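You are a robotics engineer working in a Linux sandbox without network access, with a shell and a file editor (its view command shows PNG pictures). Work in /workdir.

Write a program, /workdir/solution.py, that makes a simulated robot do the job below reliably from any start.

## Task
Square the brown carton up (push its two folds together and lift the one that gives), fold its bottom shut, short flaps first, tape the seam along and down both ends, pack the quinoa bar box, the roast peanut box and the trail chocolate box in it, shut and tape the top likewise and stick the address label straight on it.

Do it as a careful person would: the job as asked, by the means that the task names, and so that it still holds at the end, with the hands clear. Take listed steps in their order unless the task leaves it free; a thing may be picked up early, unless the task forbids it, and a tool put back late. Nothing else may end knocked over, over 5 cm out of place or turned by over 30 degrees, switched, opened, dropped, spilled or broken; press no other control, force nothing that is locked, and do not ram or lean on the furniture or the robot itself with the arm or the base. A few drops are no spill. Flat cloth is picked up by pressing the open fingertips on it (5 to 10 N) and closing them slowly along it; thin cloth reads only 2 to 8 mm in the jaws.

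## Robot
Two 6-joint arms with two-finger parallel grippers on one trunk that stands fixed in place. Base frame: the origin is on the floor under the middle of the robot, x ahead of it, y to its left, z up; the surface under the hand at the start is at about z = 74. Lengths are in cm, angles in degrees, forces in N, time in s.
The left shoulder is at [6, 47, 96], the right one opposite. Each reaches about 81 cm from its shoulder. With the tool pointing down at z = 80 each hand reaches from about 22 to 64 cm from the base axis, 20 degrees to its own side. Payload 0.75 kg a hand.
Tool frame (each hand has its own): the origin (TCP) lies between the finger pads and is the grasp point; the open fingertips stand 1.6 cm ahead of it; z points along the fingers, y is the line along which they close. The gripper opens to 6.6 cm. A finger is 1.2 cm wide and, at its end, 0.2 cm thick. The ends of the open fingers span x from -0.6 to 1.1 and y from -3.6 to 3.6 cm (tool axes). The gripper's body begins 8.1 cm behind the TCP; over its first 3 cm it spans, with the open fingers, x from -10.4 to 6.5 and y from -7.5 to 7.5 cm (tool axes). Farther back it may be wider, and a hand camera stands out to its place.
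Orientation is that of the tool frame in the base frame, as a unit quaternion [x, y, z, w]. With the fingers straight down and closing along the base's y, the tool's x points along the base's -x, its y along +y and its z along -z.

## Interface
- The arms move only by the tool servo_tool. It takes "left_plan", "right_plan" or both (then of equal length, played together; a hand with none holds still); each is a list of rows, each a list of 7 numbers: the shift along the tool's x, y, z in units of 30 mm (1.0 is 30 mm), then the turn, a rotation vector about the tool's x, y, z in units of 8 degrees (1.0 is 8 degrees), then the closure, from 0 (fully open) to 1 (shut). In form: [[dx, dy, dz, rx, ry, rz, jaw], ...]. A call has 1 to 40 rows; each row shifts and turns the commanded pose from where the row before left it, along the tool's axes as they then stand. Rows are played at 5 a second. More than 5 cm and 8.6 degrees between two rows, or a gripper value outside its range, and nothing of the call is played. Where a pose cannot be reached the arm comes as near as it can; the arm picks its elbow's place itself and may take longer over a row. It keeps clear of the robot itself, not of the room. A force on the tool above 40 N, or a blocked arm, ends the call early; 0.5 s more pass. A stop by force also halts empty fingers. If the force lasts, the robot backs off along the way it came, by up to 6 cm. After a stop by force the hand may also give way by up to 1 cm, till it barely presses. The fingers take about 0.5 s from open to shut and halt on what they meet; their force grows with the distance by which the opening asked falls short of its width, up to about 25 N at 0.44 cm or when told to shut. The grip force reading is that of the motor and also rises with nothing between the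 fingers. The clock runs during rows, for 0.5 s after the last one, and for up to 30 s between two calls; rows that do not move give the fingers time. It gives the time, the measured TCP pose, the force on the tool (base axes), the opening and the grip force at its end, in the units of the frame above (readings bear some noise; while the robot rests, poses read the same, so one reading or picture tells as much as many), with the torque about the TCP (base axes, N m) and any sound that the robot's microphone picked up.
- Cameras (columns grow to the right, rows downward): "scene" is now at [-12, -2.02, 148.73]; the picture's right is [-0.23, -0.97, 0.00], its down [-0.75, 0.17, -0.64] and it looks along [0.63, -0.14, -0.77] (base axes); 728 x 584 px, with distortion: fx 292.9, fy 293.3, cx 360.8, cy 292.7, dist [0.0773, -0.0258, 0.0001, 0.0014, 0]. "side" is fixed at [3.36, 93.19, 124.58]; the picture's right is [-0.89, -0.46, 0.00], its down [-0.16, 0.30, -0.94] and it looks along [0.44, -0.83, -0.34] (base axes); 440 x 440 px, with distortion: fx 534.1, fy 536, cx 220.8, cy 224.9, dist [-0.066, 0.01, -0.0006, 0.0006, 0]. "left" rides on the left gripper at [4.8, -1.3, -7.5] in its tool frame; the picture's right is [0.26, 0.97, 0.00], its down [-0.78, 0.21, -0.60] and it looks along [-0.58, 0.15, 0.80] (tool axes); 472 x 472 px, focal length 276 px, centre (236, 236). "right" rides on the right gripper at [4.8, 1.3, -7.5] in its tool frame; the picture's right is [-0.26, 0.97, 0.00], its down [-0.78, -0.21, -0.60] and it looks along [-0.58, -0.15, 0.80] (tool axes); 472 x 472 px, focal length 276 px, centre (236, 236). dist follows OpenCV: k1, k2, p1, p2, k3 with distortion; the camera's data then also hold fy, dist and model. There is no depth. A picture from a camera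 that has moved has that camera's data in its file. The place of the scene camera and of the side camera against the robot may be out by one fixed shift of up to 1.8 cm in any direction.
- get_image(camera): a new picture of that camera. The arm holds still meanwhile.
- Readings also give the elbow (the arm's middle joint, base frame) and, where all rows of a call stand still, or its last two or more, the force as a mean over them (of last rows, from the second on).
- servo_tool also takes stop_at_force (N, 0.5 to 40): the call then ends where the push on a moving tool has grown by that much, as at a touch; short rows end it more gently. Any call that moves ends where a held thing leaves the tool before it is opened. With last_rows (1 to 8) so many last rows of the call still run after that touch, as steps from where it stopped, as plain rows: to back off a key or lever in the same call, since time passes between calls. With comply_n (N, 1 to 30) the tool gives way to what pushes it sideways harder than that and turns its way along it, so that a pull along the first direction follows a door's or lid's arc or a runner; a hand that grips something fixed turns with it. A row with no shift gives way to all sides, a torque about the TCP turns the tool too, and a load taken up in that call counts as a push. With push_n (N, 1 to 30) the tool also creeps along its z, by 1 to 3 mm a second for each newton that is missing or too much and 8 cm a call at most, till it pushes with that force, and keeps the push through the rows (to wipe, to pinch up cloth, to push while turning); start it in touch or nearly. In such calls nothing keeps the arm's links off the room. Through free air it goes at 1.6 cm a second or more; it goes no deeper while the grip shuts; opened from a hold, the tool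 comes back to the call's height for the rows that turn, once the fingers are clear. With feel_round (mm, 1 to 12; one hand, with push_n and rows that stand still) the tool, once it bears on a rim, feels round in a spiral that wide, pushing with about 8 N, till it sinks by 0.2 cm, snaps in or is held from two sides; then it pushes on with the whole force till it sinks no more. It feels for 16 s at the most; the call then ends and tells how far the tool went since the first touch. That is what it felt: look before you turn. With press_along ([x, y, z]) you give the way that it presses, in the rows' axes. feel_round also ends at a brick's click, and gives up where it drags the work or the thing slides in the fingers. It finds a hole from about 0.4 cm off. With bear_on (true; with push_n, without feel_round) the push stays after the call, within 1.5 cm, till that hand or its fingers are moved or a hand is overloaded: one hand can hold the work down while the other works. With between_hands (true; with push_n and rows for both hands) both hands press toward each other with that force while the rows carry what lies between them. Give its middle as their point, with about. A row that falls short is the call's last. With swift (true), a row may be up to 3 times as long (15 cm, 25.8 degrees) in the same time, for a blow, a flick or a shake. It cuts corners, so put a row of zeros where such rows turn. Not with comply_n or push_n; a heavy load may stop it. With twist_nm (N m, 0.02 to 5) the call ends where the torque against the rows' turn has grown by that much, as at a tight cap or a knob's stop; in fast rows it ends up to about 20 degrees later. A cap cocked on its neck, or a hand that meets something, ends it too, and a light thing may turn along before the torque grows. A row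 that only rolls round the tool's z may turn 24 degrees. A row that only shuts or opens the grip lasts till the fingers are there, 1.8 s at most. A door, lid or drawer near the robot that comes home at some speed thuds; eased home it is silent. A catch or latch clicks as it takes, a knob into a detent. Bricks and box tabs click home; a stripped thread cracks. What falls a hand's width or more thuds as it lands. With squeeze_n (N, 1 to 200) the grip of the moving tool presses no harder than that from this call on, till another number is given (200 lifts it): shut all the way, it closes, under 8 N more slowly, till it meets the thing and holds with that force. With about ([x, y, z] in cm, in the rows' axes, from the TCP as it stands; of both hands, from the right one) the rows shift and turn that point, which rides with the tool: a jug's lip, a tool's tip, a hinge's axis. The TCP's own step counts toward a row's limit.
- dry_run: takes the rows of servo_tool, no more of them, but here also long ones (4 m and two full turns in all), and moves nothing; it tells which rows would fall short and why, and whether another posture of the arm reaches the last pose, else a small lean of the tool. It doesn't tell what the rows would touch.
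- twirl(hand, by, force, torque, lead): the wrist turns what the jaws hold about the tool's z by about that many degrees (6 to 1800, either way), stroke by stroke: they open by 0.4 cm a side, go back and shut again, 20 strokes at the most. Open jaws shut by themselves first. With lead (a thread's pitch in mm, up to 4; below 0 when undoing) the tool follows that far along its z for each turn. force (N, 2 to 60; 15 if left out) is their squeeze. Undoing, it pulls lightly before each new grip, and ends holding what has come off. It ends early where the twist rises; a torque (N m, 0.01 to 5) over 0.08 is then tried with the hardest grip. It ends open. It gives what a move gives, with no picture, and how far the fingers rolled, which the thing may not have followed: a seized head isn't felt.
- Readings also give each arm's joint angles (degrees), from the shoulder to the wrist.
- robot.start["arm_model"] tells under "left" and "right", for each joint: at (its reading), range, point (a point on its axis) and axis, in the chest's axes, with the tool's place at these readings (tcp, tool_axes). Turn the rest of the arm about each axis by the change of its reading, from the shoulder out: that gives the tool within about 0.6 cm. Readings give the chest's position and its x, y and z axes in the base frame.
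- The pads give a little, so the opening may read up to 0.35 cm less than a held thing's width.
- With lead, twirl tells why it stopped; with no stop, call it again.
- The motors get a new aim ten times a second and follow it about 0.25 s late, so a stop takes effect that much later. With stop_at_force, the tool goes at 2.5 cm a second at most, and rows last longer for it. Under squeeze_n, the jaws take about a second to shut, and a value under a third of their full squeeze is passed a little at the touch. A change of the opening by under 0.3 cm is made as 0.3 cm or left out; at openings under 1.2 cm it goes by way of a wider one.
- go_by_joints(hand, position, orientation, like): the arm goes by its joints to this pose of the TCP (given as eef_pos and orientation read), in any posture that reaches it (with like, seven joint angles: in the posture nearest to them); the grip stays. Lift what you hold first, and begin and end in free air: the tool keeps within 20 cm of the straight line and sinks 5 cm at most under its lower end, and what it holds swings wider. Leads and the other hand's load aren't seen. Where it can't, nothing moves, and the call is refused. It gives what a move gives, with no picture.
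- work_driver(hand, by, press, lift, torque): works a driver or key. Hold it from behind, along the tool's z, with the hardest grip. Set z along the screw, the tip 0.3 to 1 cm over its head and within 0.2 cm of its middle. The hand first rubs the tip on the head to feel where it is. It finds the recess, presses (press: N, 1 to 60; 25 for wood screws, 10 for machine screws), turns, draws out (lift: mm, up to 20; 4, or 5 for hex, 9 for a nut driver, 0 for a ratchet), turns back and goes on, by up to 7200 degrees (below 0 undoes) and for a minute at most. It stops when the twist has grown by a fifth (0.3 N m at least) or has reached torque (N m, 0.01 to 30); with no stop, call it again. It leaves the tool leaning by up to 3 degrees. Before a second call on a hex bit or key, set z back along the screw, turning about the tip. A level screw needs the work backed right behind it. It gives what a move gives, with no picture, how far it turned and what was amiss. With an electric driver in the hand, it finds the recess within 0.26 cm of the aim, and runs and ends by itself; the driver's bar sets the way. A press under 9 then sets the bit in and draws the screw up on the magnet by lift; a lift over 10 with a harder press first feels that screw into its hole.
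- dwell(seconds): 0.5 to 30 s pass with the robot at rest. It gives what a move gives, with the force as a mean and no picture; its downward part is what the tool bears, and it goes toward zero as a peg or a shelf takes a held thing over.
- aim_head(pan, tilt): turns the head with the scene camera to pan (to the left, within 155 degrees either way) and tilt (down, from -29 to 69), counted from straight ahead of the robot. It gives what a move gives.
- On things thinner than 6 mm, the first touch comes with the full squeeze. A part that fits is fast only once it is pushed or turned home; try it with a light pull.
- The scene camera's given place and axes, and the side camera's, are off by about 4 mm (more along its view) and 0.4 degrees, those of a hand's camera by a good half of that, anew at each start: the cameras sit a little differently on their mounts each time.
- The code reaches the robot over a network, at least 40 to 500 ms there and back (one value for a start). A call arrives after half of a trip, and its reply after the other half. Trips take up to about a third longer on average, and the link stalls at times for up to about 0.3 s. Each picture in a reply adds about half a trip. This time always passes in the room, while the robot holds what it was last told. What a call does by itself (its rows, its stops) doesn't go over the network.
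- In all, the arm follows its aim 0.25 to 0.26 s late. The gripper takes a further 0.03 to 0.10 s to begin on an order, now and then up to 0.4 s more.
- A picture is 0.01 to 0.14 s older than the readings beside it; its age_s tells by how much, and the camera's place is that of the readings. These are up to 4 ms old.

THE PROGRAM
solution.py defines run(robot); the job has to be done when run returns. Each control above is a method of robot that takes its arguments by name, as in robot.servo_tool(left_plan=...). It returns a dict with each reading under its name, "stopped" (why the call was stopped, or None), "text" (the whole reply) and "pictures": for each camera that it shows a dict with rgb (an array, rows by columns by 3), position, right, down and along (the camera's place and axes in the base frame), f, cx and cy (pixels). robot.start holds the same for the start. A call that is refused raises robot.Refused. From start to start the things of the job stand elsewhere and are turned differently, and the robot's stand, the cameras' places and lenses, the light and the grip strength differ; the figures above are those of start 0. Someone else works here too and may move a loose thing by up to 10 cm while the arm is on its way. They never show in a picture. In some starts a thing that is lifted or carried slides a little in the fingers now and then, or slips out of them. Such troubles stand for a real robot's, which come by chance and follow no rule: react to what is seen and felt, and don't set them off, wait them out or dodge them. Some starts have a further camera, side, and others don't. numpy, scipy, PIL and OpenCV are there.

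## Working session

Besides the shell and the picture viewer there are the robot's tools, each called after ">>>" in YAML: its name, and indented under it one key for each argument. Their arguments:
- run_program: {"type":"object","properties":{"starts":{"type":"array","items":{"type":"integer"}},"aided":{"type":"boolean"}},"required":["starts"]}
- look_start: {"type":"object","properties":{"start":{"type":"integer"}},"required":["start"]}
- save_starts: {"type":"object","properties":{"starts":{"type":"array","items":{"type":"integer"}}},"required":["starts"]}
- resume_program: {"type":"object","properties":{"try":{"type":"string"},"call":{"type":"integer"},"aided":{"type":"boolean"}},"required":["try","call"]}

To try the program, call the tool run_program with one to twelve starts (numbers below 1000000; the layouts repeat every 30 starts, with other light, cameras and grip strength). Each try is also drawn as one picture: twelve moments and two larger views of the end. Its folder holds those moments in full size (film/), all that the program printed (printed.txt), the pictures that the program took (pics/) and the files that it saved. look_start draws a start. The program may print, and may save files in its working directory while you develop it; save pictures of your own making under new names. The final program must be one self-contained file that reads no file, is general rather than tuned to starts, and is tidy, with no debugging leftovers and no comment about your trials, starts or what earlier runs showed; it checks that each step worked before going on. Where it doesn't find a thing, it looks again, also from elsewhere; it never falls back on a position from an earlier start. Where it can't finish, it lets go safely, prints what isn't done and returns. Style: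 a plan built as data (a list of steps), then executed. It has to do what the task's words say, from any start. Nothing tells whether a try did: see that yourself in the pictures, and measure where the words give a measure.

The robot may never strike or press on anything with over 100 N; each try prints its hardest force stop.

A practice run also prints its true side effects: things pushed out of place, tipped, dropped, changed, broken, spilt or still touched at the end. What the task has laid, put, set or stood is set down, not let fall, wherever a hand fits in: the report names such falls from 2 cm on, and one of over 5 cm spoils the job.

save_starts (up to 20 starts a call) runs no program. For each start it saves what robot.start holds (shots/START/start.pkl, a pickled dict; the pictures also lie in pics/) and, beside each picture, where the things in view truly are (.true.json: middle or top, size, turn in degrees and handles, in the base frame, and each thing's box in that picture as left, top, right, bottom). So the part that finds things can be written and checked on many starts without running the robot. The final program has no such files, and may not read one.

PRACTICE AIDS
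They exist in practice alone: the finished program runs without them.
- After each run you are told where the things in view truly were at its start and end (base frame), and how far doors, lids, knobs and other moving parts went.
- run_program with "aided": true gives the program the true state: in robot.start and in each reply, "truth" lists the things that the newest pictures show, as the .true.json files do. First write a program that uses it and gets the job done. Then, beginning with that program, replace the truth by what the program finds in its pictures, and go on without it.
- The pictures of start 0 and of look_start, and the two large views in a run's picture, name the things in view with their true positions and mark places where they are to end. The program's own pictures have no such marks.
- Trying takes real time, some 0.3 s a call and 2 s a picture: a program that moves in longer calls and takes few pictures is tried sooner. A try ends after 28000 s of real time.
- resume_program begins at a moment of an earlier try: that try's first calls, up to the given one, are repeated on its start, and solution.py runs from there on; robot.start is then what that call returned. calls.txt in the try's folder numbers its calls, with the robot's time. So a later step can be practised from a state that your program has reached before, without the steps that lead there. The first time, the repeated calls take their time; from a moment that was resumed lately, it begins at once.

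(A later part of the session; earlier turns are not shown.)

```bash
cd /workdir && sed -n 1,300p src/50_job.py
```

```text
# ---------------------------------------------------------------- the job

BOXES = {"roast peanut box": vec(7.5, 5.2, 4.0), "quinoa bar box": vec(9.0, 4.8, 3.8),
         "trail chocolate box": vec(10.0, 4.5, 3.0)}
SURVEY = np.array([[0, -20, 152, 80, 38, -42], [18, -42, 152, -4, 26, 60], [58, -36, 162, -90, 30, 38],
                   [78, -4, 134, -62, 64, 96], [64, 0, 98, -20, 72, 70], [54, -16, 104, 4, 60, 72],
                   [50, -2, 106, 12, 56, 34], [50, 22, 60, -40, 74, -18]], float)
DOWN = frame(-Z, y=Y)
ROLLER = 1.2
SPOTS = {"standing": (11.5, (-14, -10)), "rolling": (8, (-9, -8)), "packing": (7.5, (-3, 1)), "folding": (9.5, (-13, -8)),
         "taping": (9.5, (-14.5, -12))}
TABLETOP = Block(vec(60, 0, TABLE - 5), 0, vec(200, 300, 10))
TRUNK = Block(vec(8.3, 0, 78.5), 0, vec(20, 120, 10))


class Job:
    def __init__(self, robot):
        self.robot, self.body = robot, Body(robot)
        self.left, self.right = self.body.arms
        self.head = np.zeros(6)     # error of the scene camera
        self.things = {}            # Blocks of what stands on the table, by name

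    # ------------------------------------------------------------ looking

    def look(self, arm=None):
        name = "scene" if arm is None else arm.side
        view = View(self.robot.get_image(camera=name)["pictures"][name], arm)
        return view.correct(self.head) if arm is None else view.correct(arm.mount, arm.zero)

    def withdraw(self, *arms):
        """Lift the hands and take them out of the scene camera's way."""
        arms = arms or self.body.arms
        rests = {arm: Pose(MIRROR[arm.side] @ vec(30, -44 if arm is self.left else -62, 104), DOWN, OPEN) for arm in arms}
        arms = [arm for arm in arms if np.linalg.norm(arm.pose.p - rests[arm].p) > 3]
        if arms:
            self.body.move({arm: self.route(arm, rests[arm]) for arm in arms})

    def route(self, arm, pose, over=None):
        """Waypoints to a pose by way of a safe height."""
        over = self.ceiling() if over is None else over
        stops = [arm.pose, self.raised(arm, arm.pose, over), self.raised(arm, pose, over), pose]
        return [point for a, b in zip(stops, stops[1:]) for point in arm.leg(a, b)]

    def ceiling(self):
        return max([TABLE + 8] + [block.corners()[:, 2].max() for block in self.things.values()]) + 3

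    @staticmethod
    def raised(arm, pose, over):
        """The pose lifted till the hand is above a height; drawn in or tipped down if that is out of reach."""
        inward = unit(at_height(MIRROR[arm.side] @ SHOULDER - pose.p, 0))
        pivot = unit(np.cross(Z, pose.axes[:, 2]) + 1e-6)
        for tilt, pull in sorted(np.ndindex(5, 13), key=lambda change: 4 * change[0] + change[1]):
            high = Pose(pose.p + inward * pull, turn(pivot, 10 * tilt) @ pose.axes, pose.gap)
            high = shifted(high, Z * max(0.0, over - hand_points(high)[:, 2].min()))
            if reach(arm.side, [high]) > min(reach(arm.side, [pose]) - 1, 0):
                return high
        return pose

    def others(self, *names):
        return [block for name, block in self.things.items() if name not in names]

    def calibrate(self):
        self.robot.aim_head(pan=-12, tilt=47)
        self.withdraw()
        views = [self.look()]
        for k in range(len(SURVEY)):
            self.body.fly({arm: Pose(*forward(arm.side, SURVEY[(k + lead) % len(SURVEY)]), OPEN)
                           for arm, lead in ((self.left, 4), (self.right, 0))})
            views += [self.look(arm) for arm in self.body.arms]
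        errors, agreeing, _ = solve_errors(views)
        if agreeing < 300:
            raise Trouble("the cameras do not agree")
        for arm, row in zip(self.body.arms, errors):
            arm.mount, arm.zero = row[:6], row[6:]
        self.head, self.survey = errors[2, :6], views
        self.withdraw()

    # ------------------------------------------------------------ the small boxes

    def grip_for(self, name, pitches=(0, 12, -12, 24, -24)):
        """The most upright pose in which the left hand can take a box across its width, or None."""
        box = self.things[name]
        for pitch in pitches:
            for yaw in (wrap(box.yaw + 45, 180) - 45, wrap(box.yaw + 45, 180) + 135):
                grip = Pose(at_height(box.middle, box.middle[2] + box.size[2] / 2),
                            frame(heading(yaw, 90 - pitch), y=heading(yaw + 90)), OPEN)
                poses = [grip, backed(grip, 3), backed(grip, 6)]
                if reach("left", poses) > 3 and clearance(poses, self.others(name)) > 0.7:
                    return grip
        return None

    def slide_box(self, name, goal):
        """Draw a box over the table with two fingertips on its top."""
        box, options = self.things[name], []
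        way = at_height(goal - box.middle, 0)
        top = at_height(box.middle, TABLE + box.size[2]) - unit(way) * 0.5
        for arm in self.body.arms:
            for yaw in (box.yaw + 90, box.yaw - 90):
                for lean in (0, 15, -15, 30, -30, 42, -42):
                    pose = tip_pose(top, frame(heading(yaw, 90 - lean), y=heading(yaw + 90)), 4.0)
                    poses = [pose, backed(pose, 4), backed(pose, 8), shifted(pose, way), shifted(pose, way + 4 * Z)]
                    room = clearance(poses, self.others(name) + [TABLETOP])
                    options.append((min(room, 2) * 8 + min(reach(arm.side, poses) - 3, 0) * 20 - abs(lean) / 10, arm, pose))
        _, arm, pose = max(options, key=lambda option: option[0])
        self.body.go(arm, *self.route(arm, backed(pose, 8)), backed(pose, 2))
        self.body.go(arm, shifted(pose, -0.45 * Z), step=0.6)
        self.body.go(arm, shifted(pose, way * (1 + 0.6 / np.linalg.norm(way)) - 0.45 * Z), step=1.0, free=False)
        self.body.go(arm, shifted(arm.pose, Z), backed(arm.pose, 5), step=1.5, free=False)
        self.withdraw(arm)

    def take_box(self, name, *pitches):
        """Grip a box with the left hand and lift it a little."""
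        arm = self.left
        for _ in range(6):
            self.find_boxes()
            grip = self.grip_for(name, *pitches)
            if grip is None:
                self.slide_box(name, self.open_spot(name))
                continue
            self.body.go(arm, *self.route(arm, backed(grip, 6)))
            if not self.refine_box(name, arm) or (grip := self.grip_for(name, *pitches)) is None:
                self.withdraw(arm)
                continue
            self.body.go(arm, backed(grip, 3.5), grip, step=1.0)
            self.body.go(arm, Pose(gap=0.0), squeeze_n=12)
            if abs(arm.opening - BOXES[name][1]) < 0.6:
                self.body.go(arm, backed(grip, 4, 0.0), step=1.2, free=False)
                return grip
            self.body.go(arm, Pose(gap=OPEN), Pose(), backed(grip, 6), free=False)
            self.withdraw(arm)
        raise Trouble(f"the {name} could not be picked up")

    def open_spot(self, name):
        """The nearest free place to which a box can be slid so that the left hand can take it."""
        box = self.things[name]
        spots = [box.middle + far * heading(yaw) for far in (4, 6, 8, 11, 14, 18) for yaw in (135, 160, 110, 180, 90, 60, 0, -135)]
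        try:
            for spot in spots:
                way = np.linspace(box.corners(), box.corners() + spot - box.middle, 6)[1:].reshape(-1, 3)
                self.things[name] = box._replace(middle=spot - 1.5 * unit(spot - box.middle))
                if spot[0] > self.corner[0] + 5 and min(b.distance(way).min() for b in self.others(name)) > 0.3 and self.grip_for(name):
                    return spot
        finally:
            self.things[name] = box
        raise Trouble(f"the {name} is out of reach")

    def set_aside(self, name, place):
        """Clear the work area: put a box by the table's left edge."""
        grip, arm, box = self.take_box(name), self.left, self.things[name]
        spin = turn(Z, wrap(-90 - yaw_of(np.cross(grip.axes[:, 1], Z))))
        middle = at_height(self.corner + vec(5 + 9.5 * place, -7.5, 0), box.middle[2])
        down = Pose(middle + spin @ (grip.p - box.middle), spin @ grip.axes, 0.0)
        self.body.go(arm, *self.route(arm, shifted(down, 2 * Z), self.ceiling() + 2))
        self.body.go(arm, down, step=0.6)
        self.body.go(arm, Pose(gap=OPEN), free=False)
        self.body.go(arm, backed(down, 5, OPEN))
        self.things[name] = Block(middle, -90, box.size)
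        self.withdraw(arm)

    def pack(self, name, along, floor):
        """Set a box down crosswise in the carton, so far along the seam and so high above the table."""
        arm = self.left
        grip, box = self.take_box(name, (12,)), self.things[name]
        rim, yaw = self.standing()
        spin = turn(Z, wrap(yaw - 90 - yaw_of(grip.axes[:, 0])))
        middle = at_height(rim + heading(yaw) * along + heading(yaw + 90) * 1.3, TABLE + floor + box.size[2] / 2)
        down = Pose(middle + spin @ (grip.p - box.middle), spin @ grip.axes, 0.0)
        over = shifted(down, Z * (rim[2] + 5 - down.p[2]))
        body = self.body
        body.go(arm, *self.route(arm, over, self.ceiling() + 1))
        body.go(arm, shifted(down, 3 * Z), step=1.2)
        body.go(arm, shifted(down, 0.2 * Z), step=0.6, free=False); stat(self, 'down'); self.look(arm); print(self.robot.T[name])
        body.go(arm, Pose(gap=box.size[1] + 0.6), Pose(), free=False)
        body.go(arm, shifted(down, 3 * Z, arm.gap), over._replace(gap=arm.gap), step=1.5, free=False)
        self.look(arm); print(self.robot.T[name])
        del self.things[name]
        self.withdraw(arm); stat(self, 'packed', 0)

    # ------------------------------------------------------------ squaring the carton

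    def flat_spot(self):
        return vec(self.corner[0] + 8, min(self.corner[1] - 30.5, -0.5), TABLE)

    def draw_flat(self):
        """Slide the flat carton to where both hands reach its folds."""
        body, goal = self.body, self.flat_spot()

        def press(arm, fold, yaw, up=0.0, push=np.zeros(3)):
            axes, gap = (frame(heading(-82, 45), x=-Z), 0.0) if arm is self.left else (frame(-Z, y=-heading(yaw)), OPEN)
            return tip_pose(fold + heading(yaw) * spots[arm] + Z * (1.2 + up), axes, gap, push)

        for _ in range(5):
            fold, yaw = self.find_flat()[:2]
            if np.linalg.norm(fold - goal) < 2.5 and abs(yaw + 90) < 6:
                return
            spots = {self.left: 2, self.right: 29}
            if reach("left", [press(self.left, fold, yaw, up) for up in (0, 5)]) < 2 or clearance([press(self.left, fold, yaw)], self.others()) < 1:
                spots = {self.right: 19}
            body.move({arm: self.route(arm, press(arm, fold, yaw, 2)) for arm in spots})
            body.move({arm: [press(arm, fold, yaw), press(arm, fold, yaw, 0, -6 * Z)] for arm in spots}, step=0.6)
            body.insist({arm: [press(arm, fold + (goal - fold) * t, yaw - (yaw + 90) * t, 0, -6 * Z) for t in (0.3, 0.7, 1, 1)] for arm in spots},
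                        normal=Z, step=1.5, swing=3); stat(self, 'drawn')
            body.relax()
            body.move({arm: [press(arm, goal, -90), press(arm, goal, -90, 5)] for arm in spots}, step=1.5, free=False)
            self.withdraw()
        raise Trouble("the flat carton could not be moved into place")

    def meet_folds(self, stop, lift, along):
        """Bring the hands down beside the two folds and move them in."""
        beside = {self.left: shifted(stop, -2.2 * along), self.right: shifted(lift, 2.2 * along)}
        self.body.move({arm: self.route(arm, shifted(pose, 2 * Z)) for arm, pose in beside.items()})
        self.body.move({arm: [beside[arm], beside[arm]._replace(push=pose.push * Z), pose._replace(push=pose.push * Z), pose]
                        for arm, pose in zip(beside, (stop, lift))}, step=0.55)

    def open_flat(self):
        """Push the folds together and lift the right one.  Sliding on the table sets each fingertip's edge on its crease."""
        body, left, right = self.body, self.left, self.right
        fold, yaw, angle = self.find_flat()
        along = heading(yaw)

        def stop(force):
            return tip_pose(fold - 0.1 * along + 0.2 * Z, frame(heading(yaw, 45), y=-Z), 0.0, force * along - 4 * Z)

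        def lift(angle, force, down=0.0):
            return tip_pose(fold + along * (LONG + 0.3 + WIDE * cos(angle)) + Z * WIDE * sin(angle),
                            frame(heading(yaw + 180, 45), x=-Z), OPEN, -along * force - Z * down)

        def play(*stages):
            body.move({left: [stop(force) for _, force in stages], right: [lift(*stage) for stage in stages]}, step=0.7, free=False)

        self.meet_folds(stop(8), lift(max(angle, 2), 9, 3), along); stat(self, 'pinch')
        play((10, 9), (16, 16), (24, 20)); stat(self, 'a24')
        play((32, 12), (40, 8), (58, 6)); stat(self, 'a58')
        body.wait(6)
        play((45, 4), (30, 0))
        body.move({left: [shifted(stop(0), Z - 3 * along)], right: [shifted(lift(25, 0), 3 * along)]}, step=1.0, free=False)
        self.withdraw(); stat(self, 'open')

    def square_up(self):
        """Raise the right fold well past square and hold it there, so that the tube stays square."""
        body, left, right = self.body, self.left, self.right
        fold, yaw, start = self.find_flat()
        along = heading(yaw)

        def stop(force):
            return tip_pose(fold - 0.3 * along + 0.55 * Z, frame(heading(yaw, 45), x=-Z), OPEN, force * (along - 0.6 * Z))

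        def lift(angle, force=0.0, down=0.0):
            """One finger's pad bears on the fold and the other fingertip on the upper wall."""
            axes, slope = frame(heading(yaw + 180, 74), y=-along), max(angle, 74)
            corner = fold + along * (LONG + CARD * sin(angle) + WIDE * cos(angle)) + Z * (2 * CARD + WIDE * sin(angle))
            pad = corner - OPEN * cos(74) * (Z + along * cos(slope) / sin(slope))
            return tip_pose(pad + axes[:, 1] * OPEN / 2, axes, OPEN, -along * force - Z * down)

        self.meet_folds(stop(4), shifted(lift(start), 0.3 * Z), along); stat(self, 'pinch')
        rise = [(angle, 5, max(angle - 55, 0) / 4) for angle in range(int(start) + 8, 81, 8)] + [(86, 3, 16)]
        body.move({left: [stop(4)], right: [lift(*stage) for stage in rise]}, step=1.0, free=False); stat(self, 'a85')
        body.wait(4)
        body.go(left, shifted(stop(0), Z - 5 * along), shifted(stop(0), 12 * Z - 16 * along), free=False); stat(self, 'handed')
        body.go(right, *[lift(*stage) for stage in ((95, 3, 16), (105, 2, 12), (115, 1, 9), (125, 0, 7), (135, 0, 6))], step=1.0, free=False); stat(self, 'a135')
        body.wait(10)
        body.go(right, *[lift(angle, 0, max(angle - 100, 0) / 6) for angle in range(125, 84, -10)], backed(lift(85), 4), step=1.0, free=False)
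        self.things["carton"] = Block(fold + along * 11 + Z * 7.7, yaw, vec(22.7, 25, 15.4))
        self.withdraw(); stat(self, 'rest')

    # ------------------------------------------------------------ carrying the carton

    def bearing(self, arm, stations, face, spot):
        """The best way for a hand to bear on a wall at every station, as a pose in the carton's axes."""
        blocks, options = self.others("carton") + [TABLETOP, TRUNK], []
        half = abs(face) @ vec(LONG, WIDE, DEEP) / 2 + CARD
        for phase in range(0, 360, 30):
            across = turn(face, phase) @ Z
            for tilt in (12, 24, 36):
                for flip in (1, -1):
                    axes = frame(across * sin(tilt) - face * cos(tilt), x=flip * across)
                    grip = tip_pose(spot + face * (half + 0.6 * sin(tilt)), axes, 0.0)
                    poses = [place.holds(backed(grip, 3)) for place in (stations[0], stations[-1])]
                    poses[1:1] = [place.holds(grip) for place in stations]
                    joints = np.array([inverse(arm.side, *pose[:2]) for pose in poses])
                    room = min((joints - LOWEST).min(), (HIGHEST - joints).min(), 12)
                    if room > 0 and abs(np.diff(joints, axis=0)).max() < 45:
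                        travel = abs(np.diff(joints, axis=0)).max()
                        options.append((room + 6 * min(clearance(poses, blocks), 2.5) - travel / 4 - tilt / 6, grip))
        if not options:
            raise Trouble(f"the {arm.side} hand cannot follow the carton")
        return max(options, key=lambda option: option[0])[1]

    def carry(self, stations, axis, spot, squeeze=6):
        """Hold the carton between the hands by two opposite walls and take it through stations."""
        side = axis * np.sign(stations[0].axes[1] @ axis)
        faces = {self.left: side, self.right: -side}
        grips = {arm: self.bearing(arm, stations, face, spot) for arm, face in faces.items()}
        print('grips', [(g.axes[:, 2].round(2), g.axes[:, 0].round(2)) for g in grips.values()])

        def at(place, force=0.0, off=0.0):
            return {arm: place.holds(shifted(grip, faces[arm] * off)._replace(push=-faces[arm] * force))
                    for arm, grip in grips.items()}
```

```bash
cd /workdir && sed -n 300,600p src/50_job.py
```

```text
        def play(*stages, **options):
            self.body.move({arm: [stage[arm] for stage in stages] for arm in grips}, **options)

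        self.body.move({arm: self.route(arm, pose) for arm, pose in at(stations[0], off=3).items()})
        play(at(stations[0]), at(stations[0], squeeze), step=0.7); stat(self, 'held')
        play(*[at(place, squeeze) for place in stations[1:len(stations) // 2]], step=1.2, swing=4, free=False); stat(self, 'mid')
        play(*[at(place, squeeze) for place in stations[len(stations) // 2:]], step=1.2, swing=4, free=False); stat(self, 'down')
        play(at(stations[-1]), at(stations[-1], off=3), step=0.8, free=False)
        self.carton = stations[-1]
        self.withdraw()

    def stand_up(self):
        """Turn the lying tube so that its bottom is up."""
        self.carry(self.find_carton().way_to(self.spot("standing"), turn(Z, -90), FLAP), X, 3.3 * Z)

    def turn_over(self):
        """Roll the carton onto an end wall and from there onto its taped bottom."""
        first = self.find_carton()
        near = -np.sign(first.axes[0, 0])
        upright = turn(Z, -8) @ np.diag([-near, -near, 1.0])
        self.carry(first.way_to(self.spot("rolling"), turn(heading(82), 90) @ upright, CARD), Y, near * 6 * X - 1.5 * Z)
        stat(self, 'quarter')
        self.carry(self.find_carton().way_to(self.spot("packing"), turn(heading(82), 180) @ upright, CARD), Y, -3.8 * Z)
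        stat(self, 'over')

    def spot(self, work):
        """Where the carton stands for a kind of work, by the table's front edge."""
        ahead, (near, far) = SPOTS[work]
        return vec(self.corner[0] + ahead, np.interp(self.corner[0], [27, 32.5], [near, far]), 0)

    # ------------------------------------------------------------ flaps

    def standing(self, shut=False):
        """Find the upright carton; gives the middle of its upper rim and the direction of the seam."""
        carton = self.find_carton()
        self.things["carton"] = Block(carton.middle, yaw_of(carton.axes[:, 0]), vec(LONG + 1, WIDE + 1, DEEP + (1 if shut else 2 * FLAP)))
        return carton.middle + Z * DEEP / 2, wrap(yaw_of(carton.axes[:, 0]) - 130, 180) + 130

    def swing(self, spot, seam):
        """Take the carton by a long flap and set it on a spot with its seam in a given direction."""
        arm, spot = self.right, self.spot(spot)
        rim, yaw = self.standing()

        def pinch(middle, yaw, flip):
            return Pose(at_height(middle + heading(yaw + 90) * (WIDE + CARD) / 2, rim[2] + FLAP - 2.2),
                        frame(-Z, x=flip * heading(yaw)), OPEN)

        flip = max((1, -1), key=lambda f: reach("right", [pinch(rim, yaw, f), pinch(spot, seam, f)]))
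        first, last = pinch(rim, yaw, flip), pinch(spot, seam, flip)
        self.body.go(arm, *self.route(arm, backed(first, 5)))
        self.body.go(arm, first, step=1.2)
        self.body.go(arm, Pose(gap=0.0), squeeze_n=14); stat(self, 'pinched'); print(arm.opening)
        way = [shifted(pinch(rim + (spot - rim) * t, yaw + (seam - yaw) * t, flip), 0.8 * Z, 0.0) for t in np.linspace(0, 1, 7)]
        self.body.go(arm, *way, last._replace(gap=0.0), step=1.2, swing=4, free=False)
        self.body.go(arm, Pose(gap=OPEN), free=False)
        self.body.go(arm, backed(last, 5))
        self.carton = Carton(at_height(spot, self.carton.middle[2]), turn(Z, seam - yaw) @ self.carton.axes)
        self.withdraw(arm); stat(self, 'swung', 0)

    def bend(self, left, right):
        """Pinch each long flap at a first angle, hold it at a second till it sets and let go at a third."""
        body, (rim, yaw) = self.body, self.standing()
        angles = {self.left: left, self.right: right}

        def pinch(arm, stage, style, gap=0.0, back=0.0):
            (along, flip), angle = style, np.interp(stage, [0, 1, 2], angles[arm])
            out = heading(yaw - 90 if arm is self.left else yaw + 90)
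            up = Z * cos(angle) - out * sin(angle)
            return Pose(rim + out * (WIDE + CARD) / 2 + heading(yaw) * along + up * (5.3 + back), frame(-up, x=flip * heading(yaw)), gap)

        def room(arm, style):
            return reach(arm.side, [pinch(arm, stage, style, back=4.5 * (stage in (0, 2))) for stage in np.linspace(0, 2, 25)])

        def play(stages, gap=0.0, back=0.0, **options):
            body.move({arm: [pinch(arm, stage, styles[arm], gap, back) for stage in stages] for arm in body.arms}, **options)

        staggers = [{arm: max(((along, 1), (along, -1)), key=lambda style: room(arm, style)) for arm, along in zip(body.arms, stagger)}
                    for stagger in ((7, -1), (-1, 7))]
        styles = max(staggers, key=lambda option: min(room(arm, option[arm]) for arm in body.arms)); print([(styles[a], room(a, styles[a])) for a in body.arms])
        body.move({arm: self.route(arm, pinch(arm, 0, styles[arm], OPEN, 4.5)) for arm in body.arms})
        play([0], OPEN, step=1.2)
        play([0], squeeze_n=200); print(self.left.opening, self.right.opening)
        play(np.linspace(0, 1, 9), step=0.8, swing=3, free=False); stat(self, 'bent')
        body.wait(10)
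        play(np.linspace(1, 2, 4), step=0.8, swing=3, free=False)
        play([2], OPEN, free=False)
        play([2], OPEN, 4.5, step=1.5)
        self.withdraw(); stat(self, 'rest', 0)

    def fold(self, short):
        """Break the creases of two opposite flaps, each against the other hand, then hold both folded till they set."""
        body, left, right = self.body, self.left, self.right
        rim, yaw = self.standing()
        presses = {arm: flap_press(arm.side, rim, yaw, short) for arm in body.arms}

        def paths(stages):
            return {arm: [presses[arm](*stage) for stage in way] for arm, way in stages.items()}

        body.move({arm: self.route(arm, presses[arm](0, 0, 3)) for arm in body.arms})
        broken, rest, last = (110, 60, 145) if short else (50, 22, 90)
        angles = range(10, broken + 1, 10)
        for folding, backing, lean, radius in ((right, left, 0, 3.0), (left, right, *((0, -0.8) if short else (28, 3.2)))):
            body.move(paths({folding: [(0, 0, 2), (0, 0, 2), (0, 0)],
                             backing: [(0, 0, 2), (lean, 0, 2, radius), (lean, 0, 0, radius)]}), step=0.8)
            body.insist(paths({folding: [(angle,) for angle in angles],
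                               backing: [(lean, max(cos(angle), 0) / cos(lean), 0, radius) for angle in angles]}), step=0.8)
            stat(self, 'down')
            body.wait(10 if short else 3)
            body.relax()
            body.move(paths({folding: [(broken - 12, 0.4), (rest, 0), (rest, 0, 2)],
                             backing: [(lean, 0.2, 0, radius), (lean, 0, 0, radius), (lean, 0, 2, radius)]}), step=0.8, free=False)
            stat(self, 'let', 0)
        body.move(paths({left: [(rest, 0, 2)] * 3 + [(rest, 0)], right: [(0, 0, 2.5), (rest / 2, 0, 2), (rest, 0, 2), (rest, 0)]}), step=0.8)
        shutting = paths({arm: [(angle, min(1, (angle - rest) / 25)) for angle in np.linspace(rest, last, 9)[1:]] for arm in body.arms})
        if short:
            body.insist(shutting, step=0.8)
            leaving = [(last - back, 0) for back in range(10, 51, 10)] + [(last - 55, 0, 2)]
        else:
            body.move(shutting, step=0.8, free=False)
            body.move(paths({arm: [(last, 1.3)] for arm in body.arms}), free=False)
            leaving = [(last, 0), (last, 0, 2), (last, 0, 3.5, 1.5)]
        stat(self, 'both')
        body.wait(12)
        body.relax()
        body.move(paths({arm: leaving for arm in body.arms}), step=0.8, free=False)
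        self.withdraw(); stat(self, 'folded', 0)

    # ------------------------------------------------------------ taping

    def gun_grip(self):
        gun = self.things["gun"]
        return Pose(at_height(gun.middle + gun.axes @ vec(-4.3, -1.8, 0), 75.9),
                    frame(heading(gun.yaw, 52), y=-gun.axes[:, 1]), OPEN)

    def gun_lift(self):
        """Joint angles with the gun just above its place, and high above it."""
        low = shifted(self.gun_grip(), 2.5 * Z)
        q = inverse("right", *low[:2])
        return q, np.r_[inverse("right", low.p + vec(-5, 0, 20), low.axes)[:3], q[3:]]

    def fetch_gun(self):
        """Bring a stray gun home: let it hang from the end of its handle, then lay it down on its proper side."""
        body, arm, gun, home = self.body, self.right, self.things["gun"], self.home
        blocks = self.others("gun") + [TABLETOP, TRUNK, Block(gun.middle + gun.axes[:, 0] * 4, gun.yaw, vec(11, 12, 6))]
        options = []
        for along, lean, tilt, flip in product((-12.5, -10), range(-50, 51, 10), (0, 15, -15), (1, -1)):
            axes = turn(gun.axes[:, 0], tilt) @ frame(heading(gun.yaw, 90 - lean), y=flip * gun.axes[:, 1])
            grip = Pose(at_height(gun.middle + gun.axes @ vec(along, -1.75 * self.gun_side, 0), 76.8), axes, OPEN)
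            poses = [grip, backed(grip, 5), shifted(grip, 8 * Z)]
            room = min(reach("right", poses), 6) + 4 * min(clearance(poses, blocks), 1)
            options.append((room - abs(tilt) / 8 - abs(lean) / 30 - along / 2 - flip * self.gun_side / 2, grip, along, flip))
        _, grip, along, flip = max(options, key=lambda option: option[0]); print(_, along, flip, grip)
        length, end = 15.35 - along, at_height(home.middle + home.axes @ vec(along, -1.75, 0), TABLE)

        def lay(ahead, up, lean=35):
            return Pose(end + home.axes[:, 0] * ahead + Z * up, frame(heading(home.yaw, 90 - lean), y=flip * self.gun_side * home.axes[:, 1]), 0.0)

        body.go(arm, *self.route(arm, backed(grip, 5)))
        body.go(arm, grip, step=1.0)
        body.go(arm, Pose(gap=0.0), squeeze_n=15); gg(self, 'shut')
        high = self.raised(arm, shifted(grip, 8 * Z, 0.0), TABLE + length + 1)
        body.go(arm, shifted(grip, 8 * Z, 0.0), *arm.leg(shifted(grip, 8 * Z), high), step=1.5, free=False); gg(self, 'hung')
        body.go(arm, *arm.leg(high, lay(0, length + 3, 0)), lay(16, length + 3), step=2, swing=5); gg(self, 'over')
        body.go(arm, *[lay(16 - length * sin(a), length * cos(a) + 2.9 * sin(a) - 0.3) for a in range(0, 37, 6)], step=0.8); gg(self, 'tilted')
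        body.go(arm, lay(0, 2.8), step=1.0, free=False); gg(self, 'laid')
        body.go(arm, Pose(gap=OPEN), Pose(), backed(lay(0, 2.8), 6, OPEN), free=False)
        self.withdraw(arm); gg(self, 'home')

    def take_gun(self):
        self.find_gun()
        arm, grip = self.right, self.gun_grip()
        ready = backed(grip, 7)
        self.body.go(arm, *arm.through(np.r_[self.gun_lift()[1][:3], inverse("right", *ready[:2])[3:]])); self.look(arm, 'high')
        self.body.go(arm, *arm.through(inverse("right", *ready[:2]))); self.look(arm, 'ready')
        self.body.go(arm, grip, step=1.0)
        self.body.go(arm, Pose(gap=0.0), squeeze_n=200)
        gun = self.things["gun"]
        arm.lever = grip.axes.T @ (gun.middle + gun.axes @ vec(14.15, -5.05, 0) - grip.p)
        self.gun_hold, arm.load = grip.axes.T @ gun.axes, 3.0
        self.body.go(arm, *arm.through(*self.gun_lift()), step=1.5, free=False)

    def rolling(self, roller, way, lean, push=np.zeros(3)):
        """The right hand's pose with the gun's roller at a place; the gun leans by an angle toward its way."""
        ahead, side = -Z * cos(lean) - way * sin(lean), np.cross(Z, way)
        axes = np.column_stack([ahead, np.cross(side, ahead), side]) @ self.gun_hold.T
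        return Pose(roller - axes @ self.right.lever, axes, 0.0, push)

    def tape(self, depth):
        """Roll up the far wall, along the seam and down the near wall, then cut; the left hand holds the carton down."""
        body, left, right = self.body, self.left, self.right
        rim, yaw = self.standing()
        way, top, end = heading(yaw), rim + 0.3 * Z, LONG / 2 + CARD

        def roll(along, up, lean, facing=0, force=0.0):
            normal = Z * cos(facing) + way * sin(facing)
            return self.rolling(top + way * along + Z * up + normal * ROLLER, way, lean, -normal * force)

        def steer(*path):
            body.insist({right: path}, normal=Z, step=0.5, swing=4)

        def go(*path, step=0.5):
            body.go(right, *path, step=step, swing=4, free=False)

        body.go(left, *self.route(left, straddle(rim, yaw, 6), rim[2] + 7))
        body.go(left, straddle(rim, yaw, 3.5, 4), straddle(rim, yaw, 0, 10), straddle(rim, yaw, 0, 24), step=0.7)
        far = next((lean for lean in (-25, -12) if reach("right", [roll(-end - 2.5, up, lean, -90) for up in (3, -5)]) > 4), 0)
        body.go(right, *right.through(inverse("right", *roll(-end - 2.5, 3, far, -90)[:2])))
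        self.gauge_gun()
        body.go(right, roll(-end - 2, -depth, far, -90), step=1.5)
        go(roll(-end, -depth, far, -90), roll(-end, -depth, far, -90, 5))
        go(*[roll(-end, up, far, -90, 14) for up in (-depth, -0.4)], roll(-end, -0.6, far, -90), step=0.3); gs(self, 'up')
        go(roll(-end - 0.3, 1.8, far / 2, -90))
        steer(*[roll(-end + 1.2, 0.8, 0)] * 3); gs(self, 'over')
        go(roll(-end + 1.2, 0, 0), roll(-end + 1.2, 0, 0, 0, 12)); gs(self, 'corner')
        steer(roll(-7, 0, 3, 0, 12), roll(-3, 0, 8, 0, 12)); gs(self, 'top')
        body.go(left, straddle(rim, yaw), straddle(rim, yaw, 3), steady(rim, yaw, 3), steady(rim, yaw), steady(rim, yaw, 0, 22), step=1.0, free=False)
        steer(roll(0.5, 0, 14, 0, 12), roll(4, 0, 20, 0, 12), roll(9, 0, 36, 0, 12), roll(end - 0.5, 0, 42, 0, 11)); gs(self, 'edge')
        go(roll(end - 0.5, 0, 44, 0, 4), roll(end + 1.2, 0, 50))
        steer(*[roll(end + 0.8, 0.2, 56, 90)] * 2)
        go(roll(end + 0.5, -1, 62, 90))
        body.relax()
        go(roll(end, -1, 62, 90)); gs(self, 'round')
        go(*[roll(end, up, 62, 90, 14) for up in (-1, -0.6, -2.5, -depth, -3.1)]); gs(self, 'down')
        go(roll(end, -3.1, 48, 90, 10), roll(end + 0.4, -3.3, 34, 90, 9), roll(end + 0.4, -3.3, 40, 90)); gs(self, 'cut')
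        go(roll(end + 3, -3.3, 36, 90), roll(end + 3, 6, 25, 90), roll(0, 8, 10), step=1.5)
        body.go(left, steady(rim, yaw), steady(rim, yaw, 4), free=False)
        self.withdraw(left)
        body.go(right, *right.through(self.gun_lift()[1])); gs(self, 'taped')

    def put_gun(self):
        arm, grip = self.right, self.gun_grip()
        self.body.go(arm, *arm.through(*self.gun_lift()[::-1]), step=2)
        self.body.go(arm, grip._replace(gap=0.0), step=0.5, free=False)
        arm.lever, arm.load = Z * TIP, 0.0
        self.body.go(arm, grip._replace(gap=0.0), Pose(gap=OPEN), Pose(), backed(grip, 7), step=1.5, free=False)
        self.body.go(arm, *arm.through(np.r_[self.gun_lift()[1][:3], inverse("right", *backed(grip, 7)[:2])[3:]]))
        self.withdraw(arm); stat(self, 'gun'); print(self.robot.T['red tape gun'])

    # ------------------------------------------------------------ the label

    @staticmethod
    def label_grip(edge, yaw, skew, up=0.0, gap=0.0):
        """The left hand pinching a label's edge, lifted along the arc of peeling; yaw points along the label."""
        lay = turn(Z, yaw) @ turn(Y, 17 + min(up, 4) * 2.5)
        tip = edge + turn(Z, yaw) @ vec(1.2 + min(up, 6.5) ** 2 / 21, 1.5 * sin(skew), 0.3 + up)
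        return tip_pose(tip, lay @ frame(heading(-skew), y=-Z), gap)

    def label_place(self):
        """Where the label's near edge is to lie on the shut carton, and the direction from there along it."""
        rim, seam = self.standing(shut=True)
        return rim + heading(seam) * 5.7 + heading(seam - 90) * 3.1 + 0.45 * Z, seam - 180

    def take_label(self):
        arm, place = self.left, self.label_place()
        label = self.find_label()
        yaw = label.yaw + 90
        edge = label.middle - heading(yaw) * 5.7

        def room(skew):
            grips = [self.label_grip(*where, skew, up, 3.0) for where in ((edge, yaw), place) for up in (0, 4, 11)]
            poses = grips + [backed(grip, 4) for grip in grips[::3]]
            return min(reach("left", poses) / 3, clearance(poses[:3] + poses[6:7], self.others("label", "feeder")), 1.8) - abs(skew) / 100

        self.skew = max(range(-20, 75, 3), key=room); print(self.skew, room(self.skew))
        grip = self.label_grip(edge, yaw, self.skew, 0, 3.0)
        self.body.go(arm, *self.route(arm, backed(grip, 4)))
        self.body.go(arm, grip, step=0.8)
        self.body.go(arm, Pose(gap=0.0), squeeze_n=200); ls(self, 'shut')
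        self.body.go(arm, *[self.label_grip(edge, yaw, self.skew, up) for up in (1, 2, 3, 4, 5, 6.5, 11)], step=0.6, swing=3, free=False); ls(self, 'peeled')

    def stick_label(self):
        """Lay the label down from its far end; the right hand holds it while the left lets go, then smooths it."""
        body, left, right = self.body, self.left, self.right
        edge, yaw = self.label_place()

        def press(along, force=0.0, up=0.0):
            return tip_pose(edge + heading(yaw) * along + Z * (0.2 + up), frame(heading(yaw + 180, 70), x=-Z), 4.0, -Z * force)

        body.go(left, *left.leg(left.pose, self.label_grip(edge, yaw, self.skew, 10)), step=2); ls(self, 'over')
        body.go(left, *[self.label_grip(edge, yaw, self.skew, up) for up in (6.5, 5, 4)], step=0.6, swing=3)
        body.go(left, *[self.label_grip(edge, yaw, self.skew, up) for up in (3, 2, 1, 0.2)], step=0.4, swing=3, free=False); ls(self, 'laid')
        def dabs(*places):
            return [press(along, force, up) for along in places for force, up in ((0, 0.7), (0, 0), (8, 0), (8, 0), (0, 0))]

        body.go(right, *self.route(right, press(10.6, 0, 3)))
        body.go(right, *dabs(10.6, 9.2, 7.8, 6.4)[:-1], step=0.6); ls(self, 'pressed')
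        loose = self.label_grip(edge, yaw, self.skew, 0.5, 1.2)
        body.go(left, loose, Pose(), free=False)
        body.go(left, shifted(loose, -3 * heading(yaw)), step=0.4, free=False)
        body.go(left, shifted(backed(loose, 5), 2 * Z - 3 * heading(yaw)), free=False); ls(self, 'out')
        body.go(right, press(6.4), press(6.4, 0, 0.7), *dabs(5, 3.6, 2.2, 0.8), press(0.8, 0, 3), step=0.6, free=False)
        self.withdraw(); ls(self, 'done')
```

```bash
cd /workdir && cat src/dev_pre.py src/dev_post.py exp/truth.py exp/all.py tmp/mk.py tmp/lib.py; cat tmp/fake.py; cat tmp/fall.sh
```

```text
# ---------------------------------------------------------------- DEV
import sys, pickle, base64, traceback, zlib
np.set_printoptions(precision=1, suppress=True, linewidth=170)
class Proxy:
    def __init__(s, r, n=0):
        s.r, s.n, s.start, s.Refused, s.T, s.log, s.views, s.snaps, s.fresh, s.step = r, n, r.start, r.Refused, {}, [], [], {}, {}, ''
        s.note(r.start)
    def note(s, r):
        s.fresh = {t['name'].replace('brown carton ', ''): t for t in r.get('truth', [])}; s.T.update(s.fresh)
    def __getattr__(s, k):
        def f(**kw):
            s.n += 1; r = getattr(s.r, k)(**kw); s.note(r)
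            if k != 'get_image':
                s.log.append(dict(n=s.n, k=k, aim={a.side: a.aim for a in s.arms}, goal={a.side: tuple(a.goal) for a in s.arms}, r={a: b for a, b in r.items() if a not in ('pictures', 'truth')}))
                x = [l for l in r.get('text', '').split('\n') if l and not l.startswith(('left', 'right', 'chest', 'head', 'time', 'stop', 'truth'))]
                x = [l for l in x if not l.startswith('heard')]
                if x: print('   #%d' % s.n, ' '.join(x)[:200])
            return r
        return f
    def save(s): pickle.dump(dict(log=s.log, views=s.views, snaps=s.snaps), open('log.pkl', 'wb'))

_look = Job.look
def look(s, arm=None, tag=''):
    v = _look(s, arm); r = s.robot; name = '%03d%s%s.png' % (r.n, 's' if arm is None else arm.side[0], tag)
    cv2.imwrite(name, v.rgb[:, :, ::-1])
    r.views.append(dict(name=name, step=getattr(r, 'step', ''), origin=v.origin, axes=v.axes, matrix=v.matrix, dist=v.dist, truth=r.fresh, side=arm and arm.side,
                        q={a.side: a.q + a.zero for a in s.body.arms}, gap={a.side: a.opening for a in s.body.arms}, world=plain(s.__dict__)))
    return v
Job.look = look
def plain(d):
    f = lambda v: (type(v).__name__, *map(f, v)) if hasattr(v, '_fields') else {k: f(x) for k, x in v.items()} if isinstance(v, dict) else v
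    return {k: f(v) for k, v in d.items() if k not in ('robot', 'body', 'left', 'right', 'survey')}
def unplain(d):
    f = lambda v: globals()[v[0]](*map(f, v[1:])) if isinstance(v, tuple) and v and isinstance(v[0], str) and v[0][0].isupper() else {k: f(x) for k, x in v.items()} if isinstance(v, dict) else v
    return {k: f(v) for k, v in d.items()}
def snap(s, name):
    r = s.robot; r.snaps[name] = dict(n=r.n, job=plain(s.__dict__), arms=[plain(a.__dict__) for a in s.body.arms], T=dict(r.T), reading=r.log[-1]['r'] if r.log else SNAP and SNAP['reading'])
def arms(s):
    return ' '.join('%s tip%s lag%s F%s' % (a.side[0].upper(), a.tip, a.lag, a.force.round()) for a in s.body.arms)
def stat(s, tag, more=True):
    s.look(None, tag); T = s.robot.T; c = T['brown carton']
    print('#%d' % s.robot.n, tag, c['centre'], c['yaw'], c['tilt'], {k.replace(' flap', '').replace(' bottom', 'B').replace(' top', 'T'): v['now'] for k, v in T.items() if 'now' in v and abs(v['now']) > 2.5 and k not in ('back wall', 'right wall') and not ('taped' in s.__dict__ and 'top' not in k)}, arms(s) if more else '')
def run(robot):
    if SNAP:
        robot.start = {**SNAP['reading'], **robot.start}
    r = Proxy(robot, SNAP['n'] if SNAP else 0); job = Job(r); r.arms = job.body.arms
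    if SNAP:
        job.__dict__.update(unplain(SNAP['job'])); r.T = {**SNAP['T'], **r.T}
        for a, d in zip(job.body.arms, SNAP['arms']): a.__dict__.update(unplain(d))
    try:
        dev(job)
    except Exception:
        tb = traceback.extract_tb(sys.exc_info()[2]); print('>> #%d' % r.n, repr(sys.exc_info()[1]), [(f.name, f.lineno) for f in tb[3:]], tb[-1].line[:150], arms(job))
    snap(job, 'end'); r.save(); print('end at call', r.n, r.step); print('\n'.join(['.' * 99] * 0))
def do(job, *steps):
    for st in steps:
        st = st if isinstance(st, tuple) else (st,); name = '_'.join(str(x).split()[0] for x in st if not isinstance(x, np.ndarray)); name += '+' * (name in job.robot.snaps or 'taped' in job.__dict__); snap(job, name); job.robot.step = name; print('--', name, 'from call', job.robot.n)
        getattr(job, st[0])(*st[1:])
def _blk(t): return Block(vec(*t['centre']), t['yaw'], vec(*t['size']))
def survey(s):
    T = s.robot.T; q = T['quinoa bar box']['centre']; p = T['roast peanut box']['centre']
    s.corner = vec(32.5 if q[0] > 38 else 27, 35.5 if p[1] > 7 else 25.5, TABLE); L = _blk(T['address label'])
    s.things['label'] = L; s.things['feeder'] = Block(L.middle + heading(L.yaw + 90) * 2.6 - Z * 3.8, L.yaw, vec(12, 11.8, 7.5))
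    s.home = s.things['gun'] = _blk(next(v for k, v in T.items() if 'gun' in k))
def find_boxes(s):
    s.look()
    for k in BOXES:
        if 'FAKE' not in globals() or k not in s.things: s.things[k] = _blk(s.robot.T[k])
def refine_box(s, name, arm): 
    s.look(arm)
    if 'FAKE' not in globals(): s.things[name] = _blk(s.robot.T[name])
    return True
def find_flat(s):
    s.look(); c = s.robot.T['brown carton']
    if 'FAKE' in globals():
        s.nf = getattr(s, 'nf', 0) + 1
        if s.nf > 1: c = s.robot.T['brown carton'] = dict(c, centre=list(at_height(s.flat_spot() - 11 * Y - X * 0.7, 74.2)), yaw=-94)
        s.carton = Carton(vec(*c['centre']) + Z * 7.67, np.column_stack([heading(c['yaw']), Z, np.cross(heading(c['yaw']), Z)]))
    print('flat', c['centre'], c['yaw']); s.things['carton'] = Block(vec(*c['centre']) + Z * 5, c['yaw'], vec(1, 1, 10)); return at_height(c['centre'], TABLE) - 11 * heading(c['yaw']), c['yaw'], (35 if s.robot.step == 'square_up' else 0) if 'FAKE' in globals() else wall(s)
Job.take_stock, Job.find_boxes, Job.refine_box, Job.find_flat = survey, find_boxes, refine_box, find_flat
if 'FAKE' in globals(): solve_errors = lambda v: (np.zeros((3, 12)), 999, 999)
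def true_carton(s):
    T = s.robot.T; c = T['brown carton']; exp = getattr(s, 'carton', None); ins = T['inside']; d = vec(*ins['top']) - c['centre']
    if exp is not None and abs(exp.axes[2, 0]) > 0.7:
        L = Z * np.sign(exp.axes[2, 0]); d = at_height(d, 0)
    else:
        L = heading(c['yaw']); L = L * (1 if exp is None else np.sign(L @ exp.axes[:, 0])); d -= L * (d @ L)
    if exp is not None and abs(exp.axes[2, 2]) > 0.7:
        B = Z * np.sign(exp.axes[2, 2]); W = np.cross(B, L)
    elif exp is not None and abs(exp.axes[2, 0]) > 0.7:
        W = turn(L, -np.degrees(np.arctan2(4.5, 7.6))) @ unit(d); print('W', W * 10, exp.axes[:, 1] * 10, c, ins); W = W if W @ exp.axes[:, 1] > 0.97 else exp.axes[:, 1]; B = np.cross(L, W)
    else:
        W = Z; B = np.cross(L, W)
    return Carton(c['centre'] + W * 7.67 + L * 7.5 * cos(wall(s)), np.column_stack([L, W, B]))
def find_carton(s):
    s.look()
    if 'FAKE' not in globals() or not hasattr(s, 'carton'): s.carton = true_carton(s)
    assert 'FAKE' in globals() or 72 < wall(s) < 108
    return s.carton
Job.find_carton = find_carton
def wall(s):
    F = s.robot.fresh
    return next((v for v in [F[k]['now'] if k != 'back wall' else 180 - F[k]['now'] for k in ('left wall', 'right wall', 'back wall') if k in F]), s.robot.T['left wall']['now'])
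def gauge_gun(s):
    s.look(); g = s.robot.T['red tape gun']; P = s.right.pose; G = P.axes @ s.gun_hold; d = G.T @ (vec(*g['centre']) - g['handles'][0])
    phi = -np.degrees(np.arctan2(d[2], d[0])) if 'FAKE' not in globals() else 10; print('pivot', phi)
    R = s.gun_hold @ turn(Y, phi) @ s.gun_hold.T; s.gun_hold = R @ s.gun_hold; s.right.lever = R @ s.right.lever
Job.gauge_gun = gauge_gun
def gs(job, tag):
    job.look(None, tag); T = job.robot.T; c = T['brown carton']; g = T['red tape gun']; r = job.right; P = r.pose
    G = P.axes @ job.gun_hold; d = G.T @ (vec(*g['centre']) - g['handles'][0]); h = ' '.join(x for x in job.body.sounds if x); job.body.sounds.clear()
    print('#%d' % job.robot.n, tag, c['centre'], c['yaw'], c['tilt'], [T[k]['now'] for k in T if k.split()[0] in ('front', 'back') and 'flap' in k and T[k]['now'] > 20], 'piv %.0f' % -np.degrees(np.arctan2(d[2], d[0])), 'lag', r.goal.p + r.goal.axes @ r.lever - P.p - P.axes @ r.lever, r.force.round(), 'L', job.left.lag, h[:60])
    assert 'FAKE' in globals() or tag == 'taped' or abs(job.left.lag[2]) < 2.5
def find_gun(s):
    s.look(); g = s.robot.T['red tape gun']; b = _blk(g); d = (vec(*g['handles'][0]) - b.middle) @ b.axes
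    if d[0] > 0: b = b._replace(yaw=b.yaw + 180); d = -d
    s.things['gun'], s.gun_side = b, -np.sign(d[1])
def gg(job, tag):
    job.look(None, tag); g = job.robot.T['red tape gun']; h = ' '.join(x for x in job.body.sounds if x); job.body.sounds.clear()
    print('#%d' % job.robot.n, tag, g['centre'], g['yaw'], g['tilt'], g['handles'], job.right.pose.p, job.right.lag, job.right.force.round(), job.right.opening, h)
Job.find_gun = find_gun
def ls(job, tag):
    job.look(None, tag); T = job.robot.T; t = T['address label']; h = ' '.join(x for x in job.body.sounds if x); job.body.sounds.clear()
    print('#%d' % job.robot.n, tag, t['centre'], t['yaw'], t['tilt'], t['size'], t['foot_top_z'], 'tip', job.left.tip, 'lag', job.left.lag, job.left.force.round(), job.left.opening, h, T.get('label feeder', {}).get('centre'))
def cam(job, arm, eye, target, tag, x=Y):
    ax = frame(unit(target - eye), x=x); s = 1 if arm is job.right else -1
    C = np.column_stack([vec(-0.26*s, .97, 0), vec(-.78, -.21*s, -.6), vec(-.58, -.15*s, .8)]); C = Rotation.from_matrix(C).as_matrix()
    best = max((Pose(eye - (R := ax @ turn(Z, a) @ C.T) @ vec(4.8, 1.3*s, -7.5), R, OPEN) for a in range(0, 360, 15)), key=lambda P: min(reach(arm.side, [P]), 15) + 3 * min(clearance([P], job.others() + [TABLETOP]), 4))
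    job.body.go(arm, *job.route(arm, best)); job.look(arm, tag)
def find_label(s):
    s.look(); c = s.things['label'].middle; cam(s, s.left, c + vec(-11, 9, 17), c, 'label'); s.things['label'] = _blk(s.robot.T['address label']); return s.things['label']
Job.find_label = find_label
def far_look(job):
    rim, yaw = job.standing(True); t = heading(yaw)
    job.body.go(job.right, *job.route(job.right, Pose(rim - t * 19 + Z * 4, frame(heading(yaw, 75), x=-t), OPEN))); job.look(job.right, 'far'); job.withdraw()
Job.far_look = far_look
def mark(job): job.taped = 1
Job.mark = mark
STEPS = ['calibrate', 'take_stock', *[('set_aside', n, k) for k, n in enumerate(BOXES)], 'draw_flat', 'open_flat', 'square_up', 'stand_up',
    ('fold', True), ('swing', 'taping', 136), ('fold', False), 'take_gun', ('tape', 4.2), 'put_gun', 'far_look', 'mark', 'turn_over',
    ('bend', (0, -18, -10), (0, -72, -41)), ('pack', 'quinoa bar box', 2.9, 0.7), ('pack', 'roast peanut box', -2.8, 0.7), ('pack', 'trail chocolate box', 0, 4.5),
    ('bend', (-10, -10, -10), (-41, 22, -3)), ('swing', 'folding', 93), ('fold', True), ('swing', 'taping', 136), ('fold', False),
    'take_gun', ('tape', 3.0), 'put_gun', 'far_look', 'take_label', 'stick_label']
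if 'FAKE' in globals():
    _slide = Job.slide_box
    def slide(s, name, goal): _slide(s, name, goal); s.things[name] = s.things[name]._replace(middle=goal)
    Job.slide_box = slide
    _row = Arm.row; WARN = {}
    def row(a, pose):
        pts = hand_points(pose); J = JOB[0]
        for k, b in [('table', TABLETOP), ('platform', Block(vec(8.3, 0, 78.5), 0, vec(20, 120, 10)))] + [(k, J.things[k]) for k in ('feeder',) if k in J.things] + ([('board', Block(J.corner + vec(52, -62, 15), 0, vec(20, 46, 30)))] if hasattr(J, 'corner') else []):
            d = b.distance(pts).min()
            if d < (0.1 if k == 'table' else 1.0) and d < WARN.get((J.robot.step, a.side, k), 9): WARN[J.robot.step, a.side, k] = round(float(d), 1)
        return _row(a, pose)
    Arm.row = row; JOB = []; _init = Job.__init__
    def init(s, r): _init(s, r); JOB.append(s)
    Job.__init__ = init
def dev(job):
    names = ['_'.join(str(x).split()[0] for x in (st if isinstance(st, tuple) else (st,))) + '+' * (k > STEPS.index('mark')) for k, st in enumerate(STEPS)]
    do(job, *STEPS[names.index(FROM) if SNAP else 0:])
# mk.py exp [run snapshot]: development build -> solution.py, then the kinematic check
import sys,pickle,glob,base64,zlib,subprocess
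src=''.join(open(f).read() for f in sorted(glob.glob('src/[0-8]*.py')))+open('src/dev_pre.py').read()
if len(sys.argv)>3:
    S=pickle.load(open(f'runs/{sys.argv[2]}/log.pkl','rb'))['snaps'][sys.argv[3]]; print('resume',sys.argv[2],'call',S['n'])
    src+=f'SNAP=pickle.loads(zlib.decompress(base64.b64decode({base64.b64encode(zlib.compress(pickle.dumps(S)))!r})))\n'
    src+=f'FROM={sys.argv[-1]!r}\n'
else: src+='SNAP=None\n'
open('solution.py','w').write(src+open('src/dev_post.py').read()+open('exp/truth.py').read()+open(f'exp/{sys.argv[1]}.py').read())
import pickle,glob,sys,os,numpy as np,cv2
np.set_printoptions(precision=1,suppress=True,linewidth=200)
exec(''.join(open(f).read() for f in sorted(glob.glob('/workdir/src/[0-8]*.py'))))
def load(run): return pickle.load(open(f'/workdir/runs/{run}/log.pkl','rb'))
def view(run,v):
    w=View.__new__(View); w.rgb=cv2.imread(f'/workdir/runs/{run}/'+v['name'])[:,:,::-1].copy(); w.arm=None
    w.matrix,w.dist,w.origin,w.axes=v['matrix'],v['dist'],v['origin'],v['axes']; w.meta=v; return w
def named(run,name): return view(run,next(v for v in load(run)['views'] if v['name'].startswith(name)))
# kinematic stand-in: fake.py [start]
import sys,pickle,numpy as np,os,io,contextlib,json,glob
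from scipy.spatial.transform import Rotation as Rot
G={'FAKE':True}; exec(open('solution.py').read(),G)
class F:
    class Refused(Exception): pass
    def __init__(s,r):
        s.start=dict(r); s.r=dict(r); s.c={}; s.d={}
        for i,h in enumerate(('left','right')):
            q=np.delete(r[h+'_joint angles'],2); s.d[h]=G['SNAP']['arms'][i]['drift'] if G['SNAP'] else np.zeros(6); s.c[h]=G['SNAP']['arms'][i]['aim'] if G['SNAP'] else G['forward'](h,q-G['sag'](q))
    def servo_tool(s,**k):
        for h in('left','right'):
            for row in k.get(h+'_plan',[]):
                p,R=s.c[h]; row=np.array(row)
                if not k.get('swift') and(np.linalg.norm(row[:3])*3>5 or np.linalg.norm(row[3:6])*8>8.6): print('!! long row',row)
                s.c[h]=p+R@row[:3]*3,R@Rot.from_rotvec(np.radians(row[3:6]*8)).as_matrix(); q=G['inverse'](h,*s.c[h]); q=q+G['sag'](q)
                old=np.delete(s.r[h+'_joint angles'],2); q=np.clip(old,q-G['FRICTION'],q+G['FRICTION'])
                if abs(q-old).max()>30: print('!! jump',h,old.round(),q.round())
                s.r[h+'_joint angles']=list(np.insert(q,2,0)); s.r[h+'_opening']=6.6*(1-row[6])
        s.r['stopped']=None
        if k.get('squeeze_n')==12: s.r['left_opening']=4.8
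        return dict(s.r)
    def get_image(s,camera): return dict(pictures={camera:dict(rgb=np.zeros((8,8,3),np.uint8),f=1,cx=1,cy=1,position=[0,0,0],right=[1,0,0],down=[0,1,0],along=[0,0,1])})
    def dwell(s,**k): return dict(s.r)
    aim_head=dwell
if G['SNAP']: r=dict(G['SNAP']['reading'],text='')
else:
    s=sys.argv[1]; r=pickle.load(open(f'shots/{s}/start.pkl','rb')); r['text']=''; r['truth']=[t for f in glob.glob(f'shots/{s}/pics/*.true.json') for t in json.load(open(f))['things']]
if not G['SNAP'] and not any('gun' in t['name'] for t in r['truth']): r['truth'].append(dict(name='red tape gun',centre=[57,-66,76.9],yaw=0,size=[30.7,12.5,5.8],handles=[[48,-68,76.9]]))
if not G['SNAP'] and not any('brown carton'==t['name'] for t in r['truth']): r['truth']+=[dict(name='brown carton',centre=[48,-26,74.2],yaw=-88,tilt=0)]
os.makedirs('/tmp/fk',exist_ok=True); os.chdir('/tmp/fk')
o=io.StringIO()
with contextlib.redirect_stdout(o): G['run'](F(r))
o=o.getvalue(); print((['']+[l for l in o.split('\n') if l.startswith('--')])[-1],o[o.index('>>'):] if '>>' in o else '\n'.join(l for l in o.split('\n') if l.startswith('!!')) or 'kinematics ok')
print('   ',G.get('WARN'))
for s in ${@:-0 1 2 3 4 5 6 7 8 9 10 11}; do echo $s; done | xargs -P2 -I{} sh -c 'echo "{}: $(python3 tmp/fake.py {} 2>&1 | cut -c1-260 | grep -v "^end\|^$" | head -5)"' | sed "s/('square_up', 'left', 'table'): -0.0//"
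```

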